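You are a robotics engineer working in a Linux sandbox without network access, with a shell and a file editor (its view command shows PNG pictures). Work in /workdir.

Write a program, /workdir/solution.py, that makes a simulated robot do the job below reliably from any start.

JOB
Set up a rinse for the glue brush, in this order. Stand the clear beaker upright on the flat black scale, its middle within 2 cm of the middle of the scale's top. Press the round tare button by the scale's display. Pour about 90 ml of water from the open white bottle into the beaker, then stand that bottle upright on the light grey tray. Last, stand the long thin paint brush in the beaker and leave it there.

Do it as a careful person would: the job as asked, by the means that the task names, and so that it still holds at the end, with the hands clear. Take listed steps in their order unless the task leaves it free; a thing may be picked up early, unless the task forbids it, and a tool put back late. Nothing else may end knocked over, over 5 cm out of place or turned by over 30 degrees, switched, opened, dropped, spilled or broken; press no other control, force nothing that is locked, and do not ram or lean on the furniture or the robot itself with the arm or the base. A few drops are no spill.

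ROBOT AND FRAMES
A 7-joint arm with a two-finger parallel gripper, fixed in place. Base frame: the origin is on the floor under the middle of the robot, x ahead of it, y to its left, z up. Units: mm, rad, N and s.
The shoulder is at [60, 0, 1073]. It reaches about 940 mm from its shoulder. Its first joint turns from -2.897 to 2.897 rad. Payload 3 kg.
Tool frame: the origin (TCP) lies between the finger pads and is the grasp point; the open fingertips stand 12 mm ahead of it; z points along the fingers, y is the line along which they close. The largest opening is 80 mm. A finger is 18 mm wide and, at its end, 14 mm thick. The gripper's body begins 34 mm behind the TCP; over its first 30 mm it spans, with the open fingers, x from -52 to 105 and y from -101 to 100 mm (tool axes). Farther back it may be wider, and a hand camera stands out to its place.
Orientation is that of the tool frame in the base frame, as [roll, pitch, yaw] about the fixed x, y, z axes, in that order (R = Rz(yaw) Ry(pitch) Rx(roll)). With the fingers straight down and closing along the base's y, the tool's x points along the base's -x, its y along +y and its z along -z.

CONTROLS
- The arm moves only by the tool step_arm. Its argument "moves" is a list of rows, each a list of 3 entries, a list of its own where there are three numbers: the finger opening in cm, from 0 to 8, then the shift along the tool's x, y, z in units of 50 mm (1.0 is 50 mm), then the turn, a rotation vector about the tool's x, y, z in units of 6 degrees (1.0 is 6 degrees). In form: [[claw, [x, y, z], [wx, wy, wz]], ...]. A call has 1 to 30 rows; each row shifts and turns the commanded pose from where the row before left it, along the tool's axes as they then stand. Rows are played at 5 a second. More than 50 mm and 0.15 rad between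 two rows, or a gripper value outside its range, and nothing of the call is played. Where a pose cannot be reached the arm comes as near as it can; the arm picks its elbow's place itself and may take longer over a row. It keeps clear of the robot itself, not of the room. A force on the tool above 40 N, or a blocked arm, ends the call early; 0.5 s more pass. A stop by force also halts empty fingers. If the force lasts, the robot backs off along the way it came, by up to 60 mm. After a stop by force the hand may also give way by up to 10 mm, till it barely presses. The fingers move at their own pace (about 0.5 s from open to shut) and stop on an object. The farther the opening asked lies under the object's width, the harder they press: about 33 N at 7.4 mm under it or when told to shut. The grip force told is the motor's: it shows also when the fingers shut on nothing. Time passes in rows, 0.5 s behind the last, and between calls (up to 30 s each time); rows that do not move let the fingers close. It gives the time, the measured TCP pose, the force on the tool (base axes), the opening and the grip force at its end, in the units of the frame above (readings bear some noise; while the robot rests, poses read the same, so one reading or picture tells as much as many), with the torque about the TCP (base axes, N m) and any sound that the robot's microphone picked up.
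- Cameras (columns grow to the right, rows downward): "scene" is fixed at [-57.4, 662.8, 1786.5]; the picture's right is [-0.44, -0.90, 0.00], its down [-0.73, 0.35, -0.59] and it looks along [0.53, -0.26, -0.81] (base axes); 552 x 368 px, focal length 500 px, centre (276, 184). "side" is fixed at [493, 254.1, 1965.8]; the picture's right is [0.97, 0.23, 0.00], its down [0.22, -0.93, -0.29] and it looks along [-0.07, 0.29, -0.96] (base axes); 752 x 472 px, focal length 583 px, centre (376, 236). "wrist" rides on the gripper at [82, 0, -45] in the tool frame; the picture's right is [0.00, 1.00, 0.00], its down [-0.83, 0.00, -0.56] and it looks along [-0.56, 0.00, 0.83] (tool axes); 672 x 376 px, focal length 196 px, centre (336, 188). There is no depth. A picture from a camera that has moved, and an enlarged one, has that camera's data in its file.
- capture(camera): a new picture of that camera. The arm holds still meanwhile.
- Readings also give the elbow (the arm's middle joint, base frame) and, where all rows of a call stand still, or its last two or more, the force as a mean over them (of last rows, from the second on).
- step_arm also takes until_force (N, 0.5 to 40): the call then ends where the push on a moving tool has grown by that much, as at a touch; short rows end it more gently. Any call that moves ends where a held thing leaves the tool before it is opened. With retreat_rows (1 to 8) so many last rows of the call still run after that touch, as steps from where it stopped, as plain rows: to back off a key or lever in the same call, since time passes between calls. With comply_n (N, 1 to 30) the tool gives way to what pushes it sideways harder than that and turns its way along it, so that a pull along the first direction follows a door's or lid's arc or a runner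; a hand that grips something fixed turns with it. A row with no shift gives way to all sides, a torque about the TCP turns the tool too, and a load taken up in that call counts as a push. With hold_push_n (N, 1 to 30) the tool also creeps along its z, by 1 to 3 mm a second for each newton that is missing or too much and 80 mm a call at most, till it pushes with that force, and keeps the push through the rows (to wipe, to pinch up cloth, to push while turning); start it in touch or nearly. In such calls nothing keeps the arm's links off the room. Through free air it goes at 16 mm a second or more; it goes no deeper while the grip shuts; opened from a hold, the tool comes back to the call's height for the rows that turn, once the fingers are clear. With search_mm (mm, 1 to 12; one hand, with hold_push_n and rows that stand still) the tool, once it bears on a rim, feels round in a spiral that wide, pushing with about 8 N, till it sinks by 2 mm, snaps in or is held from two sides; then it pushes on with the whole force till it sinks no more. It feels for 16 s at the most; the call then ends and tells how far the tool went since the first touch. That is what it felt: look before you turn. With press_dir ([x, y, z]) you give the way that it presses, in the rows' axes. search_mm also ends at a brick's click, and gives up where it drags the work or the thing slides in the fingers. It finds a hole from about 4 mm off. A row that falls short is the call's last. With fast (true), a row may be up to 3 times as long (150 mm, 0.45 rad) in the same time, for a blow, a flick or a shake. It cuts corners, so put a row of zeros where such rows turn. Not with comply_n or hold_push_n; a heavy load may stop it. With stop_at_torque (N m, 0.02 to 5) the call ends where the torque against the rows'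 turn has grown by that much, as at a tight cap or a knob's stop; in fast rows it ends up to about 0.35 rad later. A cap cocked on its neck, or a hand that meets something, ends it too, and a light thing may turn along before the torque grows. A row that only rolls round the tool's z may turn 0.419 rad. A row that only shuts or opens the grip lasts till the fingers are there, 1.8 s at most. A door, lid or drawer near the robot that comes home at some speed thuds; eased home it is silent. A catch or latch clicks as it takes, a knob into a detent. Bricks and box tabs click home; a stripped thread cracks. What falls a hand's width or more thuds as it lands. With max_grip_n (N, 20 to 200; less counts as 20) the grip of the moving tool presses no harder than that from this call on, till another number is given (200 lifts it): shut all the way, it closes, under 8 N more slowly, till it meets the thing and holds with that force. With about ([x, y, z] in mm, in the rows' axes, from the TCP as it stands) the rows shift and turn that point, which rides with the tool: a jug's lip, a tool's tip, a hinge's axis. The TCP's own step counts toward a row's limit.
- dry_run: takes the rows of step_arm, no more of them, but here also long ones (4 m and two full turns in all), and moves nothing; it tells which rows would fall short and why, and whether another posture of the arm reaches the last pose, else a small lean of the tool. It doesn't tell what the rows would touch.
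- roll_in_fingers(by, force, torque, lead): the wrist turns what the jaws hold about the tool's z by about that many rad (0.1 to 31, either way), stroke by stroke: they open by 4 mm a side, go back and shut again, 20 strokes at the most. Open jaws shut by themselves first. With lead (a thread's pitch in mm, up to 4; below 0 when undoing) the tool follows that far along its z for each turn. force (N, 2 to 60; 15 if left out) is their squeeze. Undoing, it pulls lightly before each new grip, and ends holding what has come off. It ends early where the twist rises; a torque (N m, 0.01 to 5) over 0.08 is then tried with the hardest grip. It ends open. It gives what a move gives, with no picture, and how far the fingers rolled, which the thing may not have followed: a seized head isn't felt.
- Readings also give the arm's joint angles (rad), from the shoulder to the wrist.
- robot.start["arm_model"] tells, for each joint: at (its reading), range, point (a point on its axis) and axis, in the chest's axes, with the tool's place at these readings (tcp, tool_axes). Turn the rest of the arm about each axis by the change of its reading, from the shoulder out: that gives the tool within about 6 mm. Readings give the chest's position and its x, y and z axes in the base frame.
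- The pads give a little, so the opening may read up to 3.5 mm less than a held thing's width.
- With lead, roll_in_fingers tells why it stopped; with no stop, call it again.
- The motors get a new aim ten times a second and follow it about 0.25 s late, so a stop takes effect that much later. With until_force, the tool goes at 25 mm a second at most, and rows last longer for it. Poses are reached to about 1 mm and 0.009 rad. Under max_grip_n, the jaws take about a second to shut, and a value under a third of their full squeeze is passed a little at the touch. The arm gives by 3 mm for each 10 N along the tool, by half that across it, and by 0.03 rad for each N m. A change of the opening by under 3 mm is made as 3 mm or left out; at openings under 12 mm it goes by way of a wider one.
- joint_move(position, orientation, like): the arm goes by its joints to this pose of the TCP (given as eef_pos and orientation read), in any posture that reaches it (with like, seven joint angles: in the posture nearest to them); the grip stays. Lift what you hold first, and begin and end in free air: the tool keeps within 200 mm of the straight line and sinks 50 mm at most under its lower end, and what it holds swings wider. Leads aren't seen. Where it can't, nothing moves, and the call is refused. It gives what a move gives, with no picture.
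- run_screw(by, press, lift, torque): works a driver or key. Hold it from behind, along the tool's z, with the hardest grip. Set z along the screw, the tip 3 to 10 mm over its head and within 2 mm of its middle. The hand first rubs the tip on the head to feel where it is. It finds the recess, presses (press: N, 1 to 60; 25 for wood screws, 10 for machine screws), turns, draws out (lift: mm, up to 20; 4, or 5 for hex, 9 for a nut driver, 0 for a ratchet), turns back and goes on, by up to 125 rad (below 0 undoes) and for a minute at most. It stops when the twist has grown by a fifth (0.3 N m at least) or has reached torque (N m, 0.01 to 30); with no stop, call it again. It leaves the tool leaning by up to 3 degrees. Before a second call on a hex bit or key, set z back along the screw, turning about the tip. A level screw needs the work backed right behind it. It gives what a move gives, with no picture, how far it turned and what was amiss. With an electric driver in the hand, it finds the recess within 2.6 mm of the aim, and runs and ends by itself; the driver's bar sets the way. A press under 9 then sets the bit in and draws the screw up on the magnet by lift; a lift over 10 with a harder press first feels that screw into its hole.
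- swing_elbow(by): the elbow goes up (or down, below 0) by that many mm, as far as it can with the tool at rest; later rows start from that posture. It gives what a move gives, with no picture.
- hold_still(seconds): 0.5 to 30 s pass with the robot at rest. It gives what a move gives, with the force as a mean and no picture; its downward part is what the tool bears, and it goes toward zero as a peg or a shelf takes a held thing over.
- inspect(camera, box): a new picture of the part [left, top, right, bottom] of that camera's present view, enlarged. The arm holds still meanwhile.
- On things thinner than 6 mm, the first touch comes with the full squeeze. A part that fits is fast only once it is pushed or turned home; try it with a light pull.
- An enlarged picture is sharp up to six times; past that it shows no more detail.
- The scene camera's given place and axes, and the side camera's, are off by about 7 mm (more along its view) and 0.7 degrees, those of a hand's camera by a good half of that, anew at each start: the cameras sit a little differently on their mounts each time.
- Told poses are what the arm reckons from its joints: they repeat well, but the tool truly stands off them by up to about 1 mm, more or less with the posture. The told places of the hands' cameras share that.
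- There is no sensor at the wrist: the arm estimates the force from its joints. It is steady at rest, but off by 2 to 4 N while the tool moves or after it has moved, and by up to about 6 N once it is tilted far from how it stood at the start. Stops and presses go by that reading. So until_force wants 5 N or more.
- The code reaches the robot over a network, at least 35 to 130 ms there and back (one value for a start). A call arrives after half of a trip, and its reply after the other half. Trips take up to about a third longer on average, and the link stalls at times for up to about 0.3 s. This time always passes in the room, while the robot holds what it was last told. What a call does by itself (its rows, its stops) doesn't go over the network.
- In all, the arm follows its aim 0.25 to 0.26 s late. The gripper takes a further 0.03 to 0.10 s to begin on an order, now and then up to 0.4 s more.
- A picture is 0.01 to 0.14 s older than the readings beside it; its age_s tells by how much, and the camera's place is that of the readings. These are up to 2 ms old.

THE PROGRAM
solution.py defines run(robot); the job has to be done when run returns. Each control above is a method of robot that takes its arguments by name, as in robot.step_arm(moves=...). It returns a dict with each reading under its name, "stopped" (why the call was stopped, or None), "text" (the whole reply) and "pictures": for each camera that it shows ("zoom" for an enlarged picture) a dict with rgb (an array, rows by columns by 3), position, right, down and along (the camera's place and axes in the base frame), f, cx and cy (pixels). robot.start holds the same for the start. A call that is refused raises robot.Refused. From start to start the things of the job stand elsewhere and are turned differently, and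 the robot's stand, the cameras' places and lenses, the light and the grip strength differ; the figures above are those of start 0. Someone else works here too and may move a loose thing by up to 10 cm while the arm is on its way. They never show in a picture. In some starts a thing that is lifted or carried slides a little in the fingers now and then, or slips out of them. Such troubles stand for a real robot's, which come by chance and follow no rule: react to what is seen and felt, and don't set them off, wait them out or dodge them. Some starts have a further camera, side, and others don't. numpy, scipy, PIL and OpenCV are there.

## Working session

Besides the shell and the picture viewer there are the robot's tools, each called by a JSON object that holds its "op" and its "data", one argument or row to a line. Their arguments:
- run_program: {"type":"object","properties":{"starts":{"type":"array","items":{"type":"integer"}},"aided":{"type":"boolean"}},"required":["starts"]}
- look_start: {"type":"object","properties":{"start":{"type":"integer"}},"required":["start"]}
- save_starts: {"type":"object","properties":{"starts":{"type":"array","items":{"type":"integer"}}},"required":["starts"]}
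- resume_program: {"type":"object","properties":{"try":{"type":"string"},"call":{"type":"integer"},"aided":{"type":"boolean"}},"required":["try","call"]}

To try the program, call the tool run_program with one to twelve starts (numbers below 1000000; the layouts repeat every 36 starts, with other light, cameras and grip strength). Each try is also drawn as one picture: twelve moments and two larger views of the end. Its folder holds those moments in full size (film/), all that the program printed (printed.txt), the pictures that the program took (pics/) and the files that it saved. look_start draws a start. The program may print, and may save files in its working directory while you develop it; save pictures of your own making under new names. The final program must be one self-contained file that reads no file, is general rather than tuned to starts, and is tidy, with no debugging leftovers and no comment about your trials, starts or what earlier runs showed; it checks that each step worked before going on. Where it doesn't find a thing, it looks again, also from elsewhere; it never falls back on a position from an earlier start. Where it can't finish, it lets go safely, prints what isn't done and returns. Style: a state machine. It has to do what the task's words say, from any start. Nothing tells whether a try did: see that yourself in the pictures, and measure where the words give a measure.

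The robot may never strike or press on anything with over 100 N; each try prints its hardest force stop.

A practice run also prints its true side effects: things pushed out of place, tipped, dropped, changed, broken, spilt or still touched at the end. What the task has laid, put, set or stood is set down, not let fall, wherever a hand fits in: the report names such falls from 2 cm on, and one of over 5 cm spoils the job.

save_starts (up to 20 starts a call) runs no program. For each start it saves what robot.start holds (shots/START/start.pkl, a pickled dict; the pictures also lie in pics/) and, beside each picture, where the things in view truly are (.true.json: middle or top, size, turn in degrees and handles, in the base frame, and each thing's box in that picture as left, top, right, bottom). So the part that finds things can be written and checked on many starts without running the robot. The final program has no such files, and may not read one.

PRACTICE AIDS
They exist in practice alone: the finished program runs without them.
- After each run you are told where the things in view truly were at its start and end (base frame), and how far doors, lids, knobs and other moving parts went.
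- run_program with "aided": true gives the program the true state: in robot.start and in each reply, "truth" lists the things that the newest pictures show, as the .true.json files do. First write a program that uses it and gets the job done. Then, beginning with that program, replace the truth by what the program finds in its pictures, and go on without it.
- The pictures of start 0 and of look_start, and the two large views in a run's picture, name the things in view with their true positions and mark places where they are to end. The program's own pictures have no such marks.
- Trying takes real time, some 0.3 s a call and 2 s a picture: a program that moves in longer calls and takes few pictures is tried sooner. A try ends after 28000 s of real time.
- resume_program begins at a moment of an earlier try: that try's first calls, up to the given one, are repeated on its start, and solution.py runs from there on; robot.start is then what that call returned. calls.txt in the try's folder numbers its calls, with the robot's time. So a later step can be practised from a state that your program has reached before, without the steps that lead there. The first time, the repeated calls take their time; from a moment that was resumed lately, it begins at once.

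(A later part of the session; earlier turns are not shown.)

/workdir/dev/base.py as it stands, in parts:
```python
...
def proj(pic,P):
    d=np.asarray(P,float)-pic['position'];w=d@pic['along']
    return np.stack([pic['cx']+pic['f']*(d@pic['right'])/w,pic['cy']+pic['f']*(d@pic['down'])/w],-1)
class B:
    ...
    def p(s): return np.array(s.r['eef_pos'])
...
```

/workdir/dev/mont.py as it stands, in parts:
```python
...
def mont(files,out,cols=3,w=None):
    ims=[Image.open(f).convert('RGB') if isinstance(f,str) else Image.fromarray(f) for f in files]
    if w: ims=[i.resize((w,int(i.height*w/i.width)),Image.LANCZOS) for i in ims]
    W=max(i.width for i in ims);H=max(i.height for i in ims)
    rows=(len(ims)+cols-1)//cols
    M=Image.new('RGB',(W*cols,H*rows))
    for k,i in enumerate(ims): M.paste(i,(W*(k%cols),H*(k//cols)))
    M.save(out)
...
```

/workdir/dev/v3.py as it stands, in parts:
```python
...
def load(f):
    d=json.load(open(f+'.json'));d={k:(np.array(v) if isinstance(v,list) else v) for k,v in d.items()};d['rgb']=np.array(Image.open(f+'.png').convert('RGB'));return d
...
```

{"op": "run_program", "data": {
  "starts": [0,8,13,25,100,103],
  "aided": true
}}

```text
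start 0: the program ran to its end; ended at 13 s after 15 calls; force stops 0; side effects: none; picture: runs/007_start0/film.png
truly, at the start (base frame, mm): beaker middle [431.0, 718.0, 938.0], turned 135.0 degrees; bench scale middle [653.0, 418.0, 909.0], turned -32.0 degrees; bench scale tare button middle [653.0, 316.0, 919.0], slid to -0.0 (shut 0.0, open 2.0); rinse water bottle middle [469.0, 296.0, 974.0], turned 128.0 degrees; parts tray middle [349.0, 581.0, 905.0], turned 124.0 degrees; small paint brush middle [303.0, 404.0, 905.0], turned 147.0 degrees; lid middle [552.0, 198.0, 908.0], turned -45.0 degrees
truly, at the end (base frame, mm): beaker middle [431.0, 718.0, 938.0], turned 135.0 degrees; bench scale middle [653.0, 418.0, 909.0], turned -32.0 degrees; bench scale tare button middle [653.0, 316.0, 919.0], slid to -0.0 (shut 0.0, open 2.0); rinse water bottle middle [469.0, 296.0, 974.0], turned 128.0 degrees; parts tray middle [349.0, 581.0, 905.0], turned 124.0 degrees; small paint brush middle [303.0, 404.0, 905.0], turned 147.0 degrees; red emergency stop button middle [320.0, 738.0, 965.0], slid to 0.0 (shut 0.0, open 6.0)
truly, parts that move: bench scale tare button slides from 0 (shut) to 2 (open) mm: -0 at the start, -0 to -0 on the way, -0 at the end; purple start button slides from 0 (shut) to 3 (open) mm: -0 at the start, -0 to -0 on the way, -0 at the end; red emergency stop button slides from 0 (shut) to 6 (open) mm: 0 at the start, 0 to 0 on the way, 0 at the end
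['scene', 'wrist', 'side']
go t 1.6 [526.4, 58.2, 1229.6] [3.139, -0.38, -3.02] F [-0.5, -0.4, 1.9] M [0.22, 0.24, -0.11] w 80.0 0.0 q [0.086, -0.016, 0.037, 1.634, 0.003, 1.904, 0.0] None []
go t 3.9 [461.7, 328.5, 1200.1] [-3.13, -0.525, 2.601] F [-0.9, -1.3, -1.1] M [0.15, 0.35, -0.17] w 80.0 0.1 q [0.276, 0.016, 0.232, 1.73, 0.443, 1.679, 1.031] None []
go t 7.2 [370.2, 252.2, 1249.2] [-3.138, 0.18, -2.454] F [1.2, -0.8, 0.7] M [0.15, 0.5, 0.04] w 80.0 0.1 q [0.422, -0.621, 0.188, 2.239, 0.127, 1.335, -0.119] None []
go t 10.5 [463.4, 327.8, 1200.8] [3.135, -0.515, -1.239] F [2.7, -2.0, 1.4] M [0.2, 0.37, 0.0] w 80.0 0.1 q [0.55, 0.016, 0.312, 1.728, -0.443, 1.676, -1.023] None []
go t 12.8 [211.3, 444.8, 1228.0] [-3.131, -0.386, -1.901] F [0.5, -1.8, 0.8] M [0.39, 0.33, -0.07] w 80.0 0.0 q [0.726, -0.016, 0.515, 1.635, -0.003, 1.904, -0.002] None []

start 8: the program ran to its end; ended at 14 s after 15 calls; force stops 0; side effects: none; picture: runs/007_start8/film.png
truly, at the start (base frame, mm): beaker middle [542.0, 450.0, 938.0], turned 170.0 degrees; bench scale middle [717.0, 308.0, 909.0], turned -44.0 degrees; bench scale tare button middle [697.0, 208.0, 919.0], slid to -0.0 (shut 0.0, open 2.0); rinse water bottle middle [233.0, 434.0, 974.0], turned 37.0 degrees; parts tray middle [333.0, 494.0, 905.0], turned 158.0 degrees; small paint brush middle [52.0, 581.0, 905.0], turned -75.0 degrees; red emergency stop button middle [285.0, 631.0, 965.0], slid to 0.0 (shut 0.0, open 6.0); cure time dial middle [523.0, 636.0, 1019.0], turned to 0.0 degrees (shut 0.0, open 110.0); main switch middle [334.0, 666.0, 954.0], turned to 90.0 degrees (shut 0.0, open 90.0); purple start button middle [587.0, 573.0, 1015.0], slid to -0.0 (shut 0.0,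 open 3.0); blue reset button middle [232.0, 692.0, 950.0], slid to -0.0 (shut 0.0, open 3.0); conveyor switch middle [291.0, 709.0, 954.0], turned to 0.0 degrees (shut 0.0, open 70.0); curing drawer middle [548.0, 598.0, 927.0], slid to 0.0 (shut 0.0, open 115.0); black camera button middle [197.0, 727.0, 950.0], slid to -0.0 (shut 0.0, open 3.0); transfer switch middle [249.0, 751.0, 954.0], turned to 0.0 degrees (shut 0.0, open 70.0)
truly, at the end (base frame, mm): beaker middle [542.0, 450.0, 938.0], turned 170.0 degrees; bench scale middle [717.0, 308.0, 909.0], turned -44.0 degrees; bench scale tare button middle [697.0, 208.0, 919.0], slid to -0.0 (shut 0.0, open 2.0); rinse water bottle middle [233.0, 434.0, 974.0], turned 37.0 degrees; parts tray middle [333.0, 494.0, 905.0], turned 158.0 degrees; small paint brush middle [52.0, 581.0, 905.0], turned -75.0 degrees; red emergency stop button middle [285.0, 631.0, 965.0], slid to 0.0 (shut 0.0, open 6.0); blue reset button middle [232.0, 692.0, 950.0], slid to -0.0 (shut 0.0, open 3.0); main switch middle [334.0, 666.0, 954.0], turned to 90.0 degrees (shut 0.0, open 90.0); conveyor switch middle [291.0, 709.0, 954.0], turned to 0.0 degrees (shut 0.0, open 70.0); black camera button middle [197.0, 727.0, 950.0], slid to -0.0 (shut 0.0, open 3.0); transfer switch middle [249.0, 751.0, 954.0], turned to 0.0 degrees (shut 0.0, open 70.0); white gauge button middle [161.0, 762.0, 950.0], slid to -0.0 (shut 0.0, open 3.0); cure time dial middle [523.0, 636.0, 1019.0], turned to 0.0 degrees (shut 0.0, open 110.0); glue dose dial middle [206.0, 793.0, 954.0], turned to 55.0 degrees (shut 0.0, open 110.0); green glue button middle [126.0, 798.0, 950.0], slid to -0.0 (shut 0.0, open 3.0)
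truly, parts that move: bench scale tare button slides from 0 (shut) to 2 (open) mm: -0 at the start, -0 to -0 on the way, -0 at the end; red emergency stop button slides from 0 (shut) to 6 (open) mm: 0 at the start, 0 to 0 on the way, 0 at the end; cure time dial turns from 0 (shut) to 110 (open) degrees: 0 at the start, 0 to 0 on the way, 0 at the end; main switch turns from 0 (shut) to 90 (open) degrees: 90 at the start, 90 to 90 on the way, 90 at the end; purple start button slides from 0 (shut) to 3 (open) mm: -0 at the start, -0 to -0 on the way, -0 at the end; blue reset button slides from 0 (shut) to 3 (open) mm: -0 at the start, -0 to -0 on the way, -0 at the end; conveyor switch turns from 0 (shut) to 70 (open) degrees: 0 at the start, 0 to 0 on the way, 0 at the end; curing drawer slides from 0 (shut) to 115 (open) mm: 0 at the start, 0 to 0 on the way, 0 at the end
['scene', 'wrist', 'side']
go t 2.7 [523.1, 81.0, 1230.3] [3.14, -0.382, -2.97] F [0.1, -0.2, -0.5] M [0.12, 0.11, 0.11] w 80.1 0.0 q [0.627, -0.014, -0.45, 1.628, -0.002, 1.909, 0.007] None []
go t 4.8 [445.9, 347.9, 1199.3] [-3.133, -0.52, 2.649] F [-0.3, -0.7, 0.6] M [0.18, -0.25, 0.21] w 80.1 0.0 q [0.77, 0.016, -0.216, 1.731, 0.445, 1.674, 1.028] None []
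go t 7.9 [356.8, 267.7, 1248.5] [3.136, 0.18, -2.407] F [0.6, -0.4, -1.4] M [0.24, -0.07, 0.09] w 80.1 0.1 q [0.983, -0.621, -0.182, 2.243, -0.119, 1.332, 0.108] None []
go t 11.0 [447.4, 346.3, 1201.4] [3.138, -0.527, -1.187] F [-0.5, -0.4, 1.6] M [0.3, -0.26, 0.15] w 80.1 0.0 q [1.105, 0.014, -0.195, 1.73, -0.449, 1.674, -1.03] None []
go t 13.3 [189.4, 452.2, 1229.3] [-3.138, -0.381, -1.85] F [0.6, 0.7, -1.1] M [0.16, -0.07, 0.21] w 80.1 0.0 q [1.244, -0.014, 0.049, 1.634, -0.003, 1.902, 0.0] None []

start 13: the program ran to its end; ended at 15 s after 15 calls; force stops 0; side effects: none; picture: runs/007_start13/film.png
truly, at the start (base frame, mm): beaker middle [567.0, 567.0, 938.0], turned 40.0 degrees; bench scale middle [749.0, 264.0, 909.0], turned -2.0 degrees; bench scale tare button middle [800.0, 176.0, 919.0], slid to -0.0 (shut 0.0, open 2.0); rinse water bottle middle [384.0, 486.0, 974.0], turned -27.0 degrees; parts tray middle [307.0, 593.0, 905.0], turned 95.0 degrees; small paint brush middle [126.0, 629.0, 905.0], turned -145.0 degrees
truly, at the end (base frame, mm): beaker middle [567.0, 567.0, 938.0], turned 40.0 degrees; bench scale middle [749.0, 264.0, 909.0], turned -2.0 degrees; bench scale tare button middle [800.0, 176.0, 919.0], slid to -0.0 (shut 0.0, open 2.0); rinse water bottle middle [384.0, 486.0, 974.0], turned -27.0 degrees; parts tray middle [307.0, 593.0, 905.0], turned 95.0 degrees; small paint brush middle [126.0, 629.0, 905.0], turned -145.0 degrees; red emergency stop button middle [391.0, 667.0, 965.0], slid to 0.0 (shut 0.0, open 6.0); blue reset button middle [338.0, 727.0, 950.0], slid to -0.0 (shut 0.0, open 3.0); black camera button middle [302.0, 762.0, 950.0], slid to -0.0 (shut 0.0, open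 3.0)
truly, parts that move: bench scale tare button slides from 0 (shut) to 2 (open) mm: -0 at the start, -0 to -0 on the way, -0 at the end; red emergency stop button slides from 0 (shut) to 6 (open) mm: 0 at the start, 0 to 0 on the way, 0 at the end; purple start button slides from 0 (shut) to 3 (open) mm: -0 at the start, -0 to -0 on the way, -0 at the end; cure time dial turns from 0 (shut) to 110 (open) degrees: 0 at the start, 0 to 0 on the way, 0 at the end; main switch turns from 0 (shut) to 90 (open) degrees: 90 at the start, 90 to 90 on the way, 90 at the end; curing drawer slides from 0 (shut) to 115 (open) mm: -0 at the start, -0 to -0 on the way, -0 at the end; blue reset button slides from 0 (shut) to 3 (open) mm: -0 at the start, -0 to -0 on the way, -0 at the end; black camera button slides from 0 (shut) to 3 (open) mm: -0 at the start, -0 to -0 on the way, -0 at the end
['scene', 'wrist', 'side']
go t 3.8 [518.6, 102.2, 1229.7] [-3.142, -0.381, -2.922] F [-1.4, -0.1, 1.2] M [-0.1, -0.17, -0.18] w 80.1 0.1 q [0.801, -0.017, -0.574, 1.634, -0.007, 1.904, 0.007] None []
go t 6.0 [430.0, 365.4, 1200.3] [-3.131, -0.525, 2.695] F [-1.2, -1.0, 1.1] M [-0.1, -0.24, -0.24] w 80.1 0.0 q [0.93, 0.019, -0.333, 1.724, 0.45, 1.681, 1.025] None []
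go t 9.2 [344.2, 280.3, 1248.9] [3.142, 0.182, -2.365] F [-1.2, 1.1, 1.2] M [-0.11, -0.06, 0.02] w 80.1 0.1 q [1.145, -0.637, -0.264, 2.241, -0.185, 1.342, 0.168] None []
go t 12.4 [431.0, 365.4, 1200.2] [3.133, -0.523, -1.133] F [-0.1, 1.4, -0.5] M [-0.28, 0.06, -0.02] w 80.1 0.0 q [1.3, 0.019, -0.347, 1.726, -0.442, 1.67, -1.037] None []
go t 14.7 [168.2, 458.4, 1229.2] [-3.133, -0.377, -1.813] F [-0.5, 1.4, 0.9] M [-0.02, -0.04, -0.02] w 80.1 0.1 q [1.429, -0.016, -0.087, 1.634, -0.003, 1.899, 0.012] None []

start 25: the program ran to its end; ended at 14 s after 15 calls; force stops 0; side effects: none; picture: runs/007_start25/film.png
truly, at the start (base frame, mm): beaker middle [426.0, -160.0, 938.0], turned 159.0 degrees; bench scale middle [705.0, -224.0, 909.0], turned -51.0 degrees; bench scale tare button middle [672.0, -321.0, 919.0], slid to -0.0 (shut 0.0, open 2.0); rinse water bottle middle [469.0, 153.0, 974.0], turned 89.0 degrees; parts tray middle [475.0, 362.0, 905.0], turned 14.0 degrees; small paint brush middle [370.0, 200.0, 905.0], turned -90.0 degrees; lid middle [430.0, -300.0, 908.0], turned -90.0 degrees
truly, at the end (base frame, mm): beaker middle [426.0, -160.0, 938.0], turned 159.0 degrees; bench scale middle [705.0, -224.0, 909.0], turned -51.0 degrees; bench scale tare button middle [672.0, -321.0, 919.0], slid to -0.0 (shut 0.0, open 2.0); rinse water bottle middle [469.0, 153.0, 974.0], turned 89.0 degrees; parts tray middle [475.0, 362.0, 905.0], turned 14.0 degrees; small paint brush middle [370.0, 200.0, 905.0], turned -90.0 degrees; red emergency stop button middle [648.0, 245.0, 965.0], slid to 0.0 (shut 0.0, open 6.0); main switch middle [707.0, 235.0, 954.0], turned to 90.0 degrees (shut 0.0, open 90.0); cure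 time dial middle [820.0, 80.0, 1019.0], turned to 0.0 degrees (shut 0.0, open 110.0); blue reset button middle [653.0, 325.0, 950.0], slid to -0.0 (shut 0.0, open 3.0); conveyor switch middle [707.0, 295.0, 954.0], turned to 0.0 degrees (shut 0.0, open 70.0); purple start button middle [820.0, -10.0, 1015.0], slid to -0.0 (shut 0.0, open 3.0); black camera button middle [653.0, 375.0, 950.0], slid to -0.0 (shut 0.0, open 3.0); transfer switch middle [707.0, 355.0, 954.0], turned to 0.0 degrees (shut 0.0, open 70.0); lid middle [830.0, 190.0, 945.0], turned -91.0 degrees; curing drawer middle [810.0, 35.0, 927.0], slid to 0.0 (shut 0.0, open 115.0)
truly, parts that move: bench scale tare button slides from 0 (shut) to 2 (open) mm: -0 at the start, -0 to -0 on the way, -0 at the end; purple start button slides from 0 (shut) to 3 (open) mm: -0 at the start, -0 to -0 on the way, -0 at the end; cure time dial turns from 0 (shut) to 110 (open) degrees: 0 at the start, 0 to 0 on the way, 0 at the end; curing drawer slides from 0 (shut) to 115 (open) mm: 0 at the start, 0 to 0 on the way, 0 at the end; red emergency stop button slides from 0 (shut) to 6 (open) mm: 0 at the start, 0 to 0 on the way, 0 at the end; main switch turns from 0 (shut) to 90 (open) degrees: 90 at the start, 90 to 90 on the way, 90 at the end; blue reset button slides from 0 (shut) to 3 (open) mm: -0 at the start, -0 to -0 on the way, -0 at the end; conveyor switch turns from 0 (shut) to 70 (open) degrees: 0 at the start, 0 to 0 on the way, 0 at the end
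['scene', 'wrist', 'side']
go t 2.4 [362.5, -359.5, 1229.9] [3.14, -0.389, 2.269] F [2.8, 0.4, 2.0] M [-0.08, 0.15, 0.26] w 79.9 0.1 q [-0.62, -0.009, -0.251, 1.625, 0.002, 1.916, 0.003] None []
go t 5.2 [554.3, -159.4, 1199.5] [-3.14, -0.522, 1.613] F [1.0, -1.1, 0.4] M [0.08, 0.13, 0.08] w 79.9 0.1 q [-0.422, 0.012, -0.07, 1.735, 0.447, 1.67, 1.019] None []
go t 8.3 [440.6, -121.8, 1249.4] [-3.14, 0.175, 2.829] F [0.8, -1.4, -1.7] M [0.24, -0.02, -0.04] w 79.9 0.0 q [-0.302, -0.604, -0.005, 2.238, -0.005, 1.332, 0.007] None []
go t 11.4 [555.7, -159.1, 1200.7] [3.14, -0.526, -2.228] F [0.9, 0.0, -0.5] M [-0.05, 0.23, 0.03] w 79.9 0.2 q [-0.152, 0.016, 0.021, 1.728, -0.449, 1.672, -1.026] None []
go t 13.7 [515.4, 114.5, 1229.9] [3.14, -0.379, -2.892] F [0.8, -1.4, -0.2] M [0.16, 0.09, 0.02] w 79.9 0.1 q [0.04, -0.017, 0.204, 1.635, 0.003, 1.904, -0.007] None []

start 100: the program ran to its end; ended at 12 s after 15 calls; force stops 0; side effects: none; picture: runs/007_start100/film.png
truly, at the start (base frame, mm): beaker middle [377.0, 667.0, 938.0], turned -1.0 degrees; bench scale middle [569.0, 402.0, 909.0], turned -46.0 degrees; bench scale tare button middle [545.0, 303.0, 919.0], slid to -0.0 (shut 0.0, open 2.0); rinse water bottle middle [482.0, 225.0, 974.0], turned 12.0 degrees; parts tray middle [181.0, 404.0, 905.0], turned 34.0 degrees; small paint brush middle [87.0, 605.0, 905.0], turned 64.0 degrees
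truly, at the end (base frame, mm): beaker middle [377.0, 667.0, 938.0], turned -1.0 degrees; bench scale middle [569.0, 402.0, 909.0], turned -46.0 degrees; bench scale tare button middle [545.0, 303.0, 919.0], slid to -0.0 (shut 0.0, open 2.0); rinse water bottle middle [482.0, 225.0, 974.0], turned 12.0 degrees; parts tray middle [181.0, 404.0, 905.0], turned 34.0 degrees; small paint brush middle [87.0, 605.0, 905.0], turned 64.0 degrees; red emergency stop button middle [250.0, 667.0, 965.0], slid to 0.0 (shut 0.0, open 6.0); blue reset button middle [197.0, 727.0, 950.0], slid to -0.0 (shut 0.0, open 3.0); main switch middle [298.0, 701.0, 954.0], turned to 90.0 degrees (shut 0.0, open 90.0); black camera button middle [161.0, 762.0, 950.0], slid to -0.0 (shut 0.0, open 3.0); conveyor switch middle [256.0, 744.0, 954.0], turned to 0.0 degrees (shut 0.0, open 70.0); transfer switch middle [214.0, 786.0, 954.0], turned to 0.0 degrees (shut 0.0, open 70.0); white gauge button middle [126.0, 798.0, 950.0], slid to -0.0 (shut 0.0, open 3.0)
truly, parts that move: bench scale tare button slides from 0 (shut) to 2 (open) mm: -0 at the start, -0 to -0 on the way, -0 at the end; purple start button slides from 0 (shut) to 3 (open) mm: -0 at the start, -0 to -0 on the way, -0 at the end; cure time dial turns from 0 (shut) to 110 (open) degrees: 0 at the start, 0 to 0 on the way, 0 at the end; curing drawer slides from 0 (shut) to 115 (open) mm: 0 at the start, 0 to 0 on the way, 0 at the end; red emergency stop button slides from 0 (shut) to 6 (open) mm: 0 at the start, 0 to 0 on the way, 0 at the end; main switch turns from 0 (shut) to 90 (open) degrees: 90 at the start, 90 to 90 on the way, 90 at the end; conveyor switch turns from 0 (shut) to 70 (open) degrees: 0 at the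 start, 0 to 0 on the way, 0 at the end; blue reset button slides from 0 (shut) to 3 (open) mm: -0 at the start, -0 to -0 on the way, -0 at the end
['scene', 'wrist', 'side']
go t 2.0 [505.7, 151.7, 1230.7] [3.133, -0.386, -2.806] F [0.3, 4.6, 0.1] M [-0.32, 0.01, 0.1] w 79.9 0.0 q [0.572, -0.009, -0.246, 1.623, 0.003, 1.913, -0.005] None []
go t 4.1 [388.4, 403.4, 1197.5] [-3.135, -0.512, 2.798] F [-0.3, 1.8, -0.4] M [0.01, -0.01, 0.04] w 79.9 0.1 q [0.733, 0.01, -0.019, 1.74, 0.438, 1.658, 1.033] None []
go t 7.1 [312.1, 309.7, 1249.8] [3.136, 0.18, -2.25] F [-1.2, 2.2, -0.3] M [-0.12, -0.08, -0.07] w 79.9 0.1 q [0.915, -0.607, -0.023, 2.241, -0.007, 1.328, 0.005] None []
go t 10.2 [388.2, 403.8, 1199.3] [3.136, -0.525, -1.031] F [-1.6, 2.6, 0.1] M [-0.17, -0.26, -0.04] w 79.9 0.1 q [1.031, 0.017, 0.037, 1.728, -0.449, 1.674, -1.023] None []
go t 12.3 [117.9, 465.2, 1229.4] [-3.135, -0.384, -1.698] F [0.3, 3.0, 1.3] M [-0.07, -0.05, -0.05] w 79.9 0.1 q [1.178, -0.017, 0.267, 1.635, -0.002, 1.906, 0.0] None []

start 103: the program ran to its end; ended at 14 s after 15 calls; force stops 0; side effects: none; picture: runs/007_start103/film.png
truly, at the start (base frame, mm): beaker middle [390.0, 583.0, 938.0], turned 60.0 degrees; bench scale middle [640.0, 371.0, 909.0], turned -66.0 degrees; bench scale tare button middle [583.0, 286.0, 919.0], slid to -0.0 (shut 0.0, open 2.0); rinse water bottle middle [390.0, 262.0, 974.0], turned -139.0 degrees; parts tray middle [316.0, 480.0, 905.0], turned -15.0 degrees; small paint brush middle [155.0, 448.0, 905.0], turned 120.0 degrees; lid middle [516.0, 163.0, 908.0], turned -45.0 degrees
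truly, at the end (base frame, mm): beaker middle [390.0, 583.0, 938.0], turned 60.0 degrees; bench scale middle [640.0, 371.0, 909.0], turned -66.0 degrees; bench scale tare button middle [583.0, 286.0, 919.0], slid to -0.0 (shut 0.0, open 2.0); rinse water bottle middle [390.0, 262.0, 974.0], turned -139.0 degrees; parts tray middle [316.0, 480.0, 905.0], turned -15.0 degrees; small paint brush middle [155.0, 448.0, 905.0], turned 120.0 degrees; red emergency stop button middle [285.0, 702.0, 965.0], slid to 0.0 (shut 0.0, open 6.0); purple start button middle [587.0, 643.0, 1015.0], slid to -0.0 (shut 0.0, open 3.0); cure time dial middle [523.0, 707.0, 1019.0], turned to 0.0 degrees (shut 0.0, open 110.0); main switch middle [334.0, 737.0, 954.0], turned to 90.0 degrees (shut 0.0, open 90.0)
truly, parts that move: bench scale tare button slides from 0 (shut) to 2 (open) mm: -0 at the start, -0 to -0 on the way, -0 at the end; red emergency stop button slides from 0 (shut) to 6 (open) mm: 0 at the start, 0 to 0 on the way, 0 at the end; purple start button slides from 0 (shut) to 3 (open) mm: -0 at the start, -0 to -0 on the way, -0 at the end; cure time dial turns from 0 (shut) to 110 (open) degrees: 0 at the start, 0 to 0 on the way, 0 at the end; main switch turns from 0 (shut) to 90 (open) degrees: 90 at the start, 90 to 90 on the way, 90 at the end
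['scene', 'wrist', 'side']
go t 3.0 [527.5, -42.5, 1230.2] [-3.138, -0.386, 3.049] F [-0.2, 0.0, 1.1] M [-0.24, -0.16, 0.19] w 80.0 0.0 q [0.543, -0.014, -0.627, 1.627, -0.009, 1.913, 0.009] None []
go t 5.1 [523.5, 235.2, 1201.3] [-3.138, -0.522, 2.391] F [-1.1, 0.3, 0.3] M [-0.18, -0.27, 0.29] w 80.0 0.0 q [0.677, 0.016, -0.389, 1.726, 0.45, 1.676, 1.021] None []
go t 8.2 [416.9, 180.2, 1248.5] [3.135, 0.181, -2.674] F [0.4, -0.9, 0.2] M [-0.02, 0.05, 0.19] w 80.0 0.0 q [0.88, -0.642, -0.297, 2.239, -0.202, 1.346, 0.183] None []
go t 11.4 [524.6, 234.1, 1200.2] [3.14, -0.529, -1.454] F [-0.7, -2.5, 0.0] M [0.18, -0.13, -0.1] w 80.0 0.1 q [1.016, 0.017, -0.37, 1.728, -0.445, 1.672, -1.028] None []
go t 13.5 [303.3, 403.2, 1229.5] [-3.137, -0.382, -2.115] F [-0.3, -1.3, 0.4] M [0.17, -0.05, -0.06] w 80.0 0.0 q [1.162, -0.012, -0.131, 1.628, -0.005, 1.906, 0.003] None []
```

```bash
cd /workdir; python3 - <<'E'
import sys;sys.path.insert(0,'dev')
import pickle;from mont import mont
L=[]
for s in (13,100):
    o=pickle.load(open(f'runs/007_start{s}/out.pkl','rb'))
    L+=[v[0]['rgb'] for v in o['views']]+[o['views'][2][1][0]['rgb']]
mont(L,'/tmp/m.png',3)
E
```

```text
(no output)
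```

View /tmp/m.png

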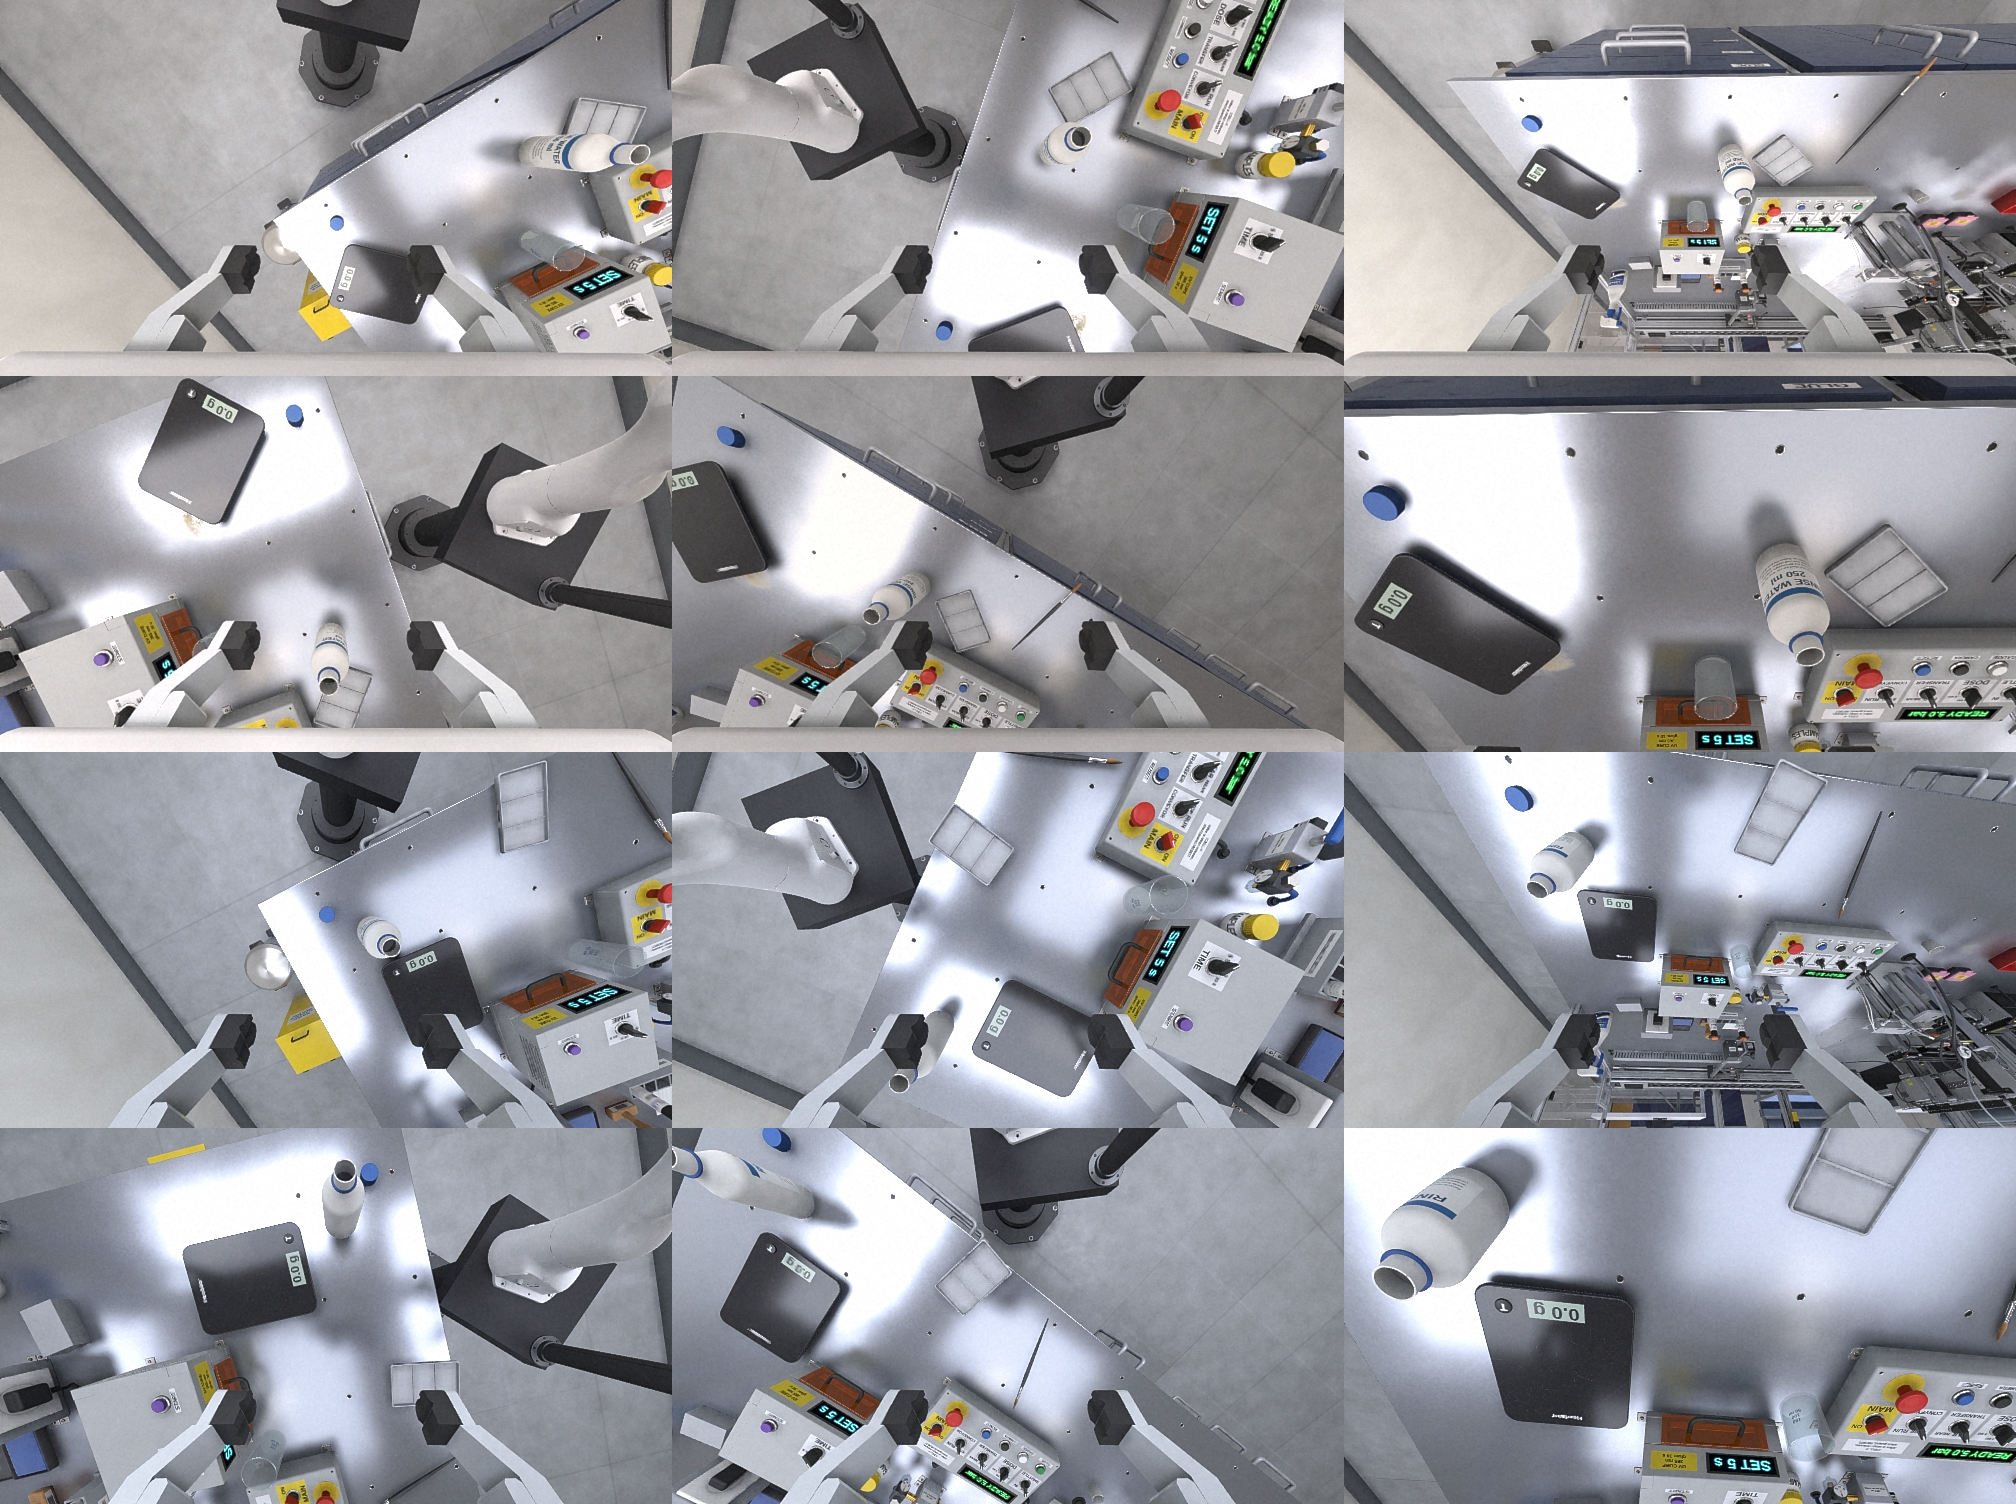

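```bash
cd /workdir; cat > dev/cal1.py <<'E'
import sys;sys.path.insert(0,'dev');sys.path.insert(0,'.')
from base import *
from scipy.optimize import least_squares
np.set_printoptions(precision=2,suppress=True,linewidth=170)
def axes(p): return np.stack([p['right'],p['down'],p['along']],1)
def feats(pic,z=930,s=1.2):
    xs=np.arange(-200,1100,s);ys=np.arange(-500,1100,s)
    P=np.stack(list(np.meshgrid(xs,ys))+[np.full((len(ys),len(xs)),z)],-1)
    uv=proj(pic,P).astype(np.float32)
    g=cv2.cvtColor(pic['rgb'],cv2.COLOR_RGB2GRAY)
    im=cv2.remap(g,uv[...,0]-.5,uv[...,1]-.5,cv2.INTER_CUBIC)
    m=np.ones(g.shape,np.uint8);m[:5]=0;m[340:]=0;m[:,:5]=0;m[:,-5:]=0
    k=pic['f']/196
    m[235:,110:275]=0;m[235:,397:560]=0
    mk=cv2.remap(m,uv[...,0],uv[...,1],cv2.INTER_NEAREST)*(((P-pic['position'])@pic['along'])>50)
    sift=cv2.SIFT_create(contrastThreshold=0.03)
    kp=sift.detect(im,mk.astype(np.uint8))
    kp=list({k.pt:cv2.KeyPoint(k.pt[0],k.pt[1],k.size,0,k.response,k.octave) for k in kp if k.size<12}.values())
    kp,d=sift.compute(im,kp)
    W=np.array([[xs[0]+(k.pt[0]-.25)*s,ys[0]+(k.pt[1]-.25)*s,z] for k in kp])
    return W,proj(pic,W),d
def match(A,B):
    D=np.linalg.norm(A[2][:,None]-B[2][None],axis=2)
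    D[np.linalg.norm(A[0][:,None]-B[0][None],axis=2)>130]=1e3
    j=D.argmin(1);i=np.arange(len(j));srt=np.sort(D,1)
    ok=(D.argmin(0)[j]==i)&(srt[:,0]<0.8*srt[:,1])&(srt[:,0]<300)
    return i[ok],j[ok]
def rays(pic,uv,x):
    n=(uv-[pic['cx']+x[8],pic['cy']+x[9]])/(pic['f']*(1+x[6]/100));n=n*[1,1+x[10]/100]
    n=n*(1+x[7]/100*(n**2).sum(1,keepdims=True))
    A=axes(pic);d=np.c_[n,np.ones(len(n))]@(A@Rot.from_rotvec(np.radians(x[3:6])).as_matrix()).T
    return pic['position']+A@x[:3],d/np.linalg.norm(d,axis=1)[:,None]
if __name__=='__main__':
  for s in (0,8,13,25,100,103):
    o=pickle.load(open(f'runs/007_start{s}/out.pkl','rb'));V=[v[0] for v in o['views']]
    t=time.time();F=[feats(p) for p in V];M=[]
    for a in range(len(V)):
        for b in range(a):
            i,j=match(F[a],F[b])
            if len(i): M.append((V[a],F[a][1][i],V[b],F[b][1][j]))
    def res(x):
        out=[]
        for pa,ua,pb,ub in M:
            ca,da=rays(pa,ua,x);cb,db=rays(pb,ub,x);bl=(cb-ca)/np.linalg.norm(cb-ca)
            e=np.cross(da,db)@bl
            out.append(e/np.sqrt((np.cross(da,bl)**2).sum(1)+(np.cross(db,bl)**2).sum(1))*196)
        return np.concatenate(out)
    print(s,[len(m[1]) for m in M],round(time.time()-t,1))
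    for name,sig in [('7',[4,4,4,.4,.4,.4,5,1e-3,1e-3,1e-3,1e-3]),('11',[4,4,4,.4,.4,.4,5,3,5,5,2])]:
        x=np.zeros(11);sig=np.array(sig)
        for sc in (6,3,1.5,.7,.4,.4):
            w=1/np.sqrt(1+(res(x)/sc)**2)
            r=least_squares(lambda x:np.r_[res(x)*w/sc,x/sig],x,x_scale=sig);x=r.x
        e=res(x);print('  ',name,x,'inl',(abs(e)<1).sum(),len(e),'med',np.median(abs(e)).round(3));print('      sd',np.sqrt(np.diag(np.linalg.inv(r.jac.T@r.jac))))
E
python3 dev/cal1.py
```

```text
0 [62, 59, 57, 44, 136, 43, 41, 58, 73, 42] 12.5
   7 [  4.14  -1.82 -13.55  -0.36  -0.12   0.52  -1.08   0.    -0.    -0.     0.  ] inl 415 615 med 0.311
      sd [0.2  0.38 1.22 0.05 0.02 0.02 0.3  0.   0.   0.   0.  ]
   11 [  3.72  -2.15 -13.05  -0.35  -0.14   0.52  -1.15   0.1   -0.29  -0.19   0.04] inl 413 615 med 0.313
      sd [0.34 0.59 1.36 0.06 0.03 0.02 0.33 0.09 0.2  0.34 0.08]
8 [29, 18, 46, 12, 64, 23, 21, 62, 70, 33] 6.3
   7 [ 1.87  0.83  4.81 -0.13 -0.75  0.34  1.15 -0.   -0.    0.    0.  ] inl 308 378 med 0.247
      sd [0.25 0.54 1.66 0.06 0.03 0.03 0.4  0.   0.   0.   0.  ]
   11 [-2.04  2.67  1.54  0.05 -0.8   0.31  1.99 -0.23 -2.25  0.31  0.33] inl 313 378 med 0.21
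      sd [0.62 1.09 1.7  0.07 0.03 0.03 0.4  0.09 0.35 0.6  0.1 ]
13 [117, 70, 65, 66, 156, 39, 51, 80, 93, 56] 16.2
   7 [ 1.66  2.02 -2.99  0.19 -0.18 -0.09 -0.17  0.    0.    0.   -0.  ] inl 570 793 med 0.24
      sd [0.18 0.37 1.09 0.04 0.02 0.02 0.25 0.   0.   0.   0.  ]
   11 [ 1.83  2.42 -2.57  0.16 -0.19 -0.09 -0.19  0.05  0.07  0.34 -0.03] inl 572 793 med 0.233
      sd [0.27 0.59 1.14 0.04 0.02 0.02 0.26 0.06 0.15 0.3  0.06]
25 [43, 62, 72, 20, 58, 27, 20, 55, 98, 32] 9.2
   7 [-0.39  3.24  1.74  0.01  0.36  0.4   0.3  -0.    0.   -0.   -0.  ] inl 333 487 med 0.232
      sd [0.31 0.52 1.38 0.07 0.04 0.03 0.33 0.   0.   0.   0.  ]
   11 [-0.87  1.86  1.04  0.01  0.37  0.39  0.24 -0.07 -0.23 -0.74 -0.15] inl 335 487 med 0.232
      sd [0.66 1.01 1.63 0.09 0.04 0.03 0.36 0.1  0.35 0.48 0.12]
100 [144, 73, 103, 51, 133, 49, 58, 103, 109, 59] 15.0
   7 [-0.48 -4.08  3.66  0.15  0.24 -0.22  0.28 -0.    0.    0.   -0.  ] inl 639 882 med 0.202
      sd [0.16 0.32 0.99 0.04 0.02 0.02 0.24 0.   0.   0.   0.  ]
   11 [-0.1  -3.69  3.1   0.11  0.24 -0.21  0.37 -0.09  0.19  0.37 -0.07] inl 637 882 med 0.21
      sd [0.41 0.52 1.08 0.05 0.02 0.02 0.26 0.06 0.23 0.3  0.06]
103 [55, 59, 58, 49, 107, 54, 43, 58, 60, 28] 9.6
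   7 [ 7.25 -2.64 -0.16 -0.09 -0.57 -0.03  0.24 -0.    0.   -0.    0.  ] inl 408 571 med 0.213
      sd [0.2  0.39 1.04 0.05 0.02 0.02 0.27 0.   0.   0.   0.  ]
   11 [ 7.79 -2.48  0.15 -0.06 -0.53 -0.03  0.24 -0.06  0.41 -0.02  0.21] inl 407 571 med 0.213
      sd [0.33 0.56 1.18 0.08 0.04 0.02 0.31 0.12 0.22 0.39 0.11]
```

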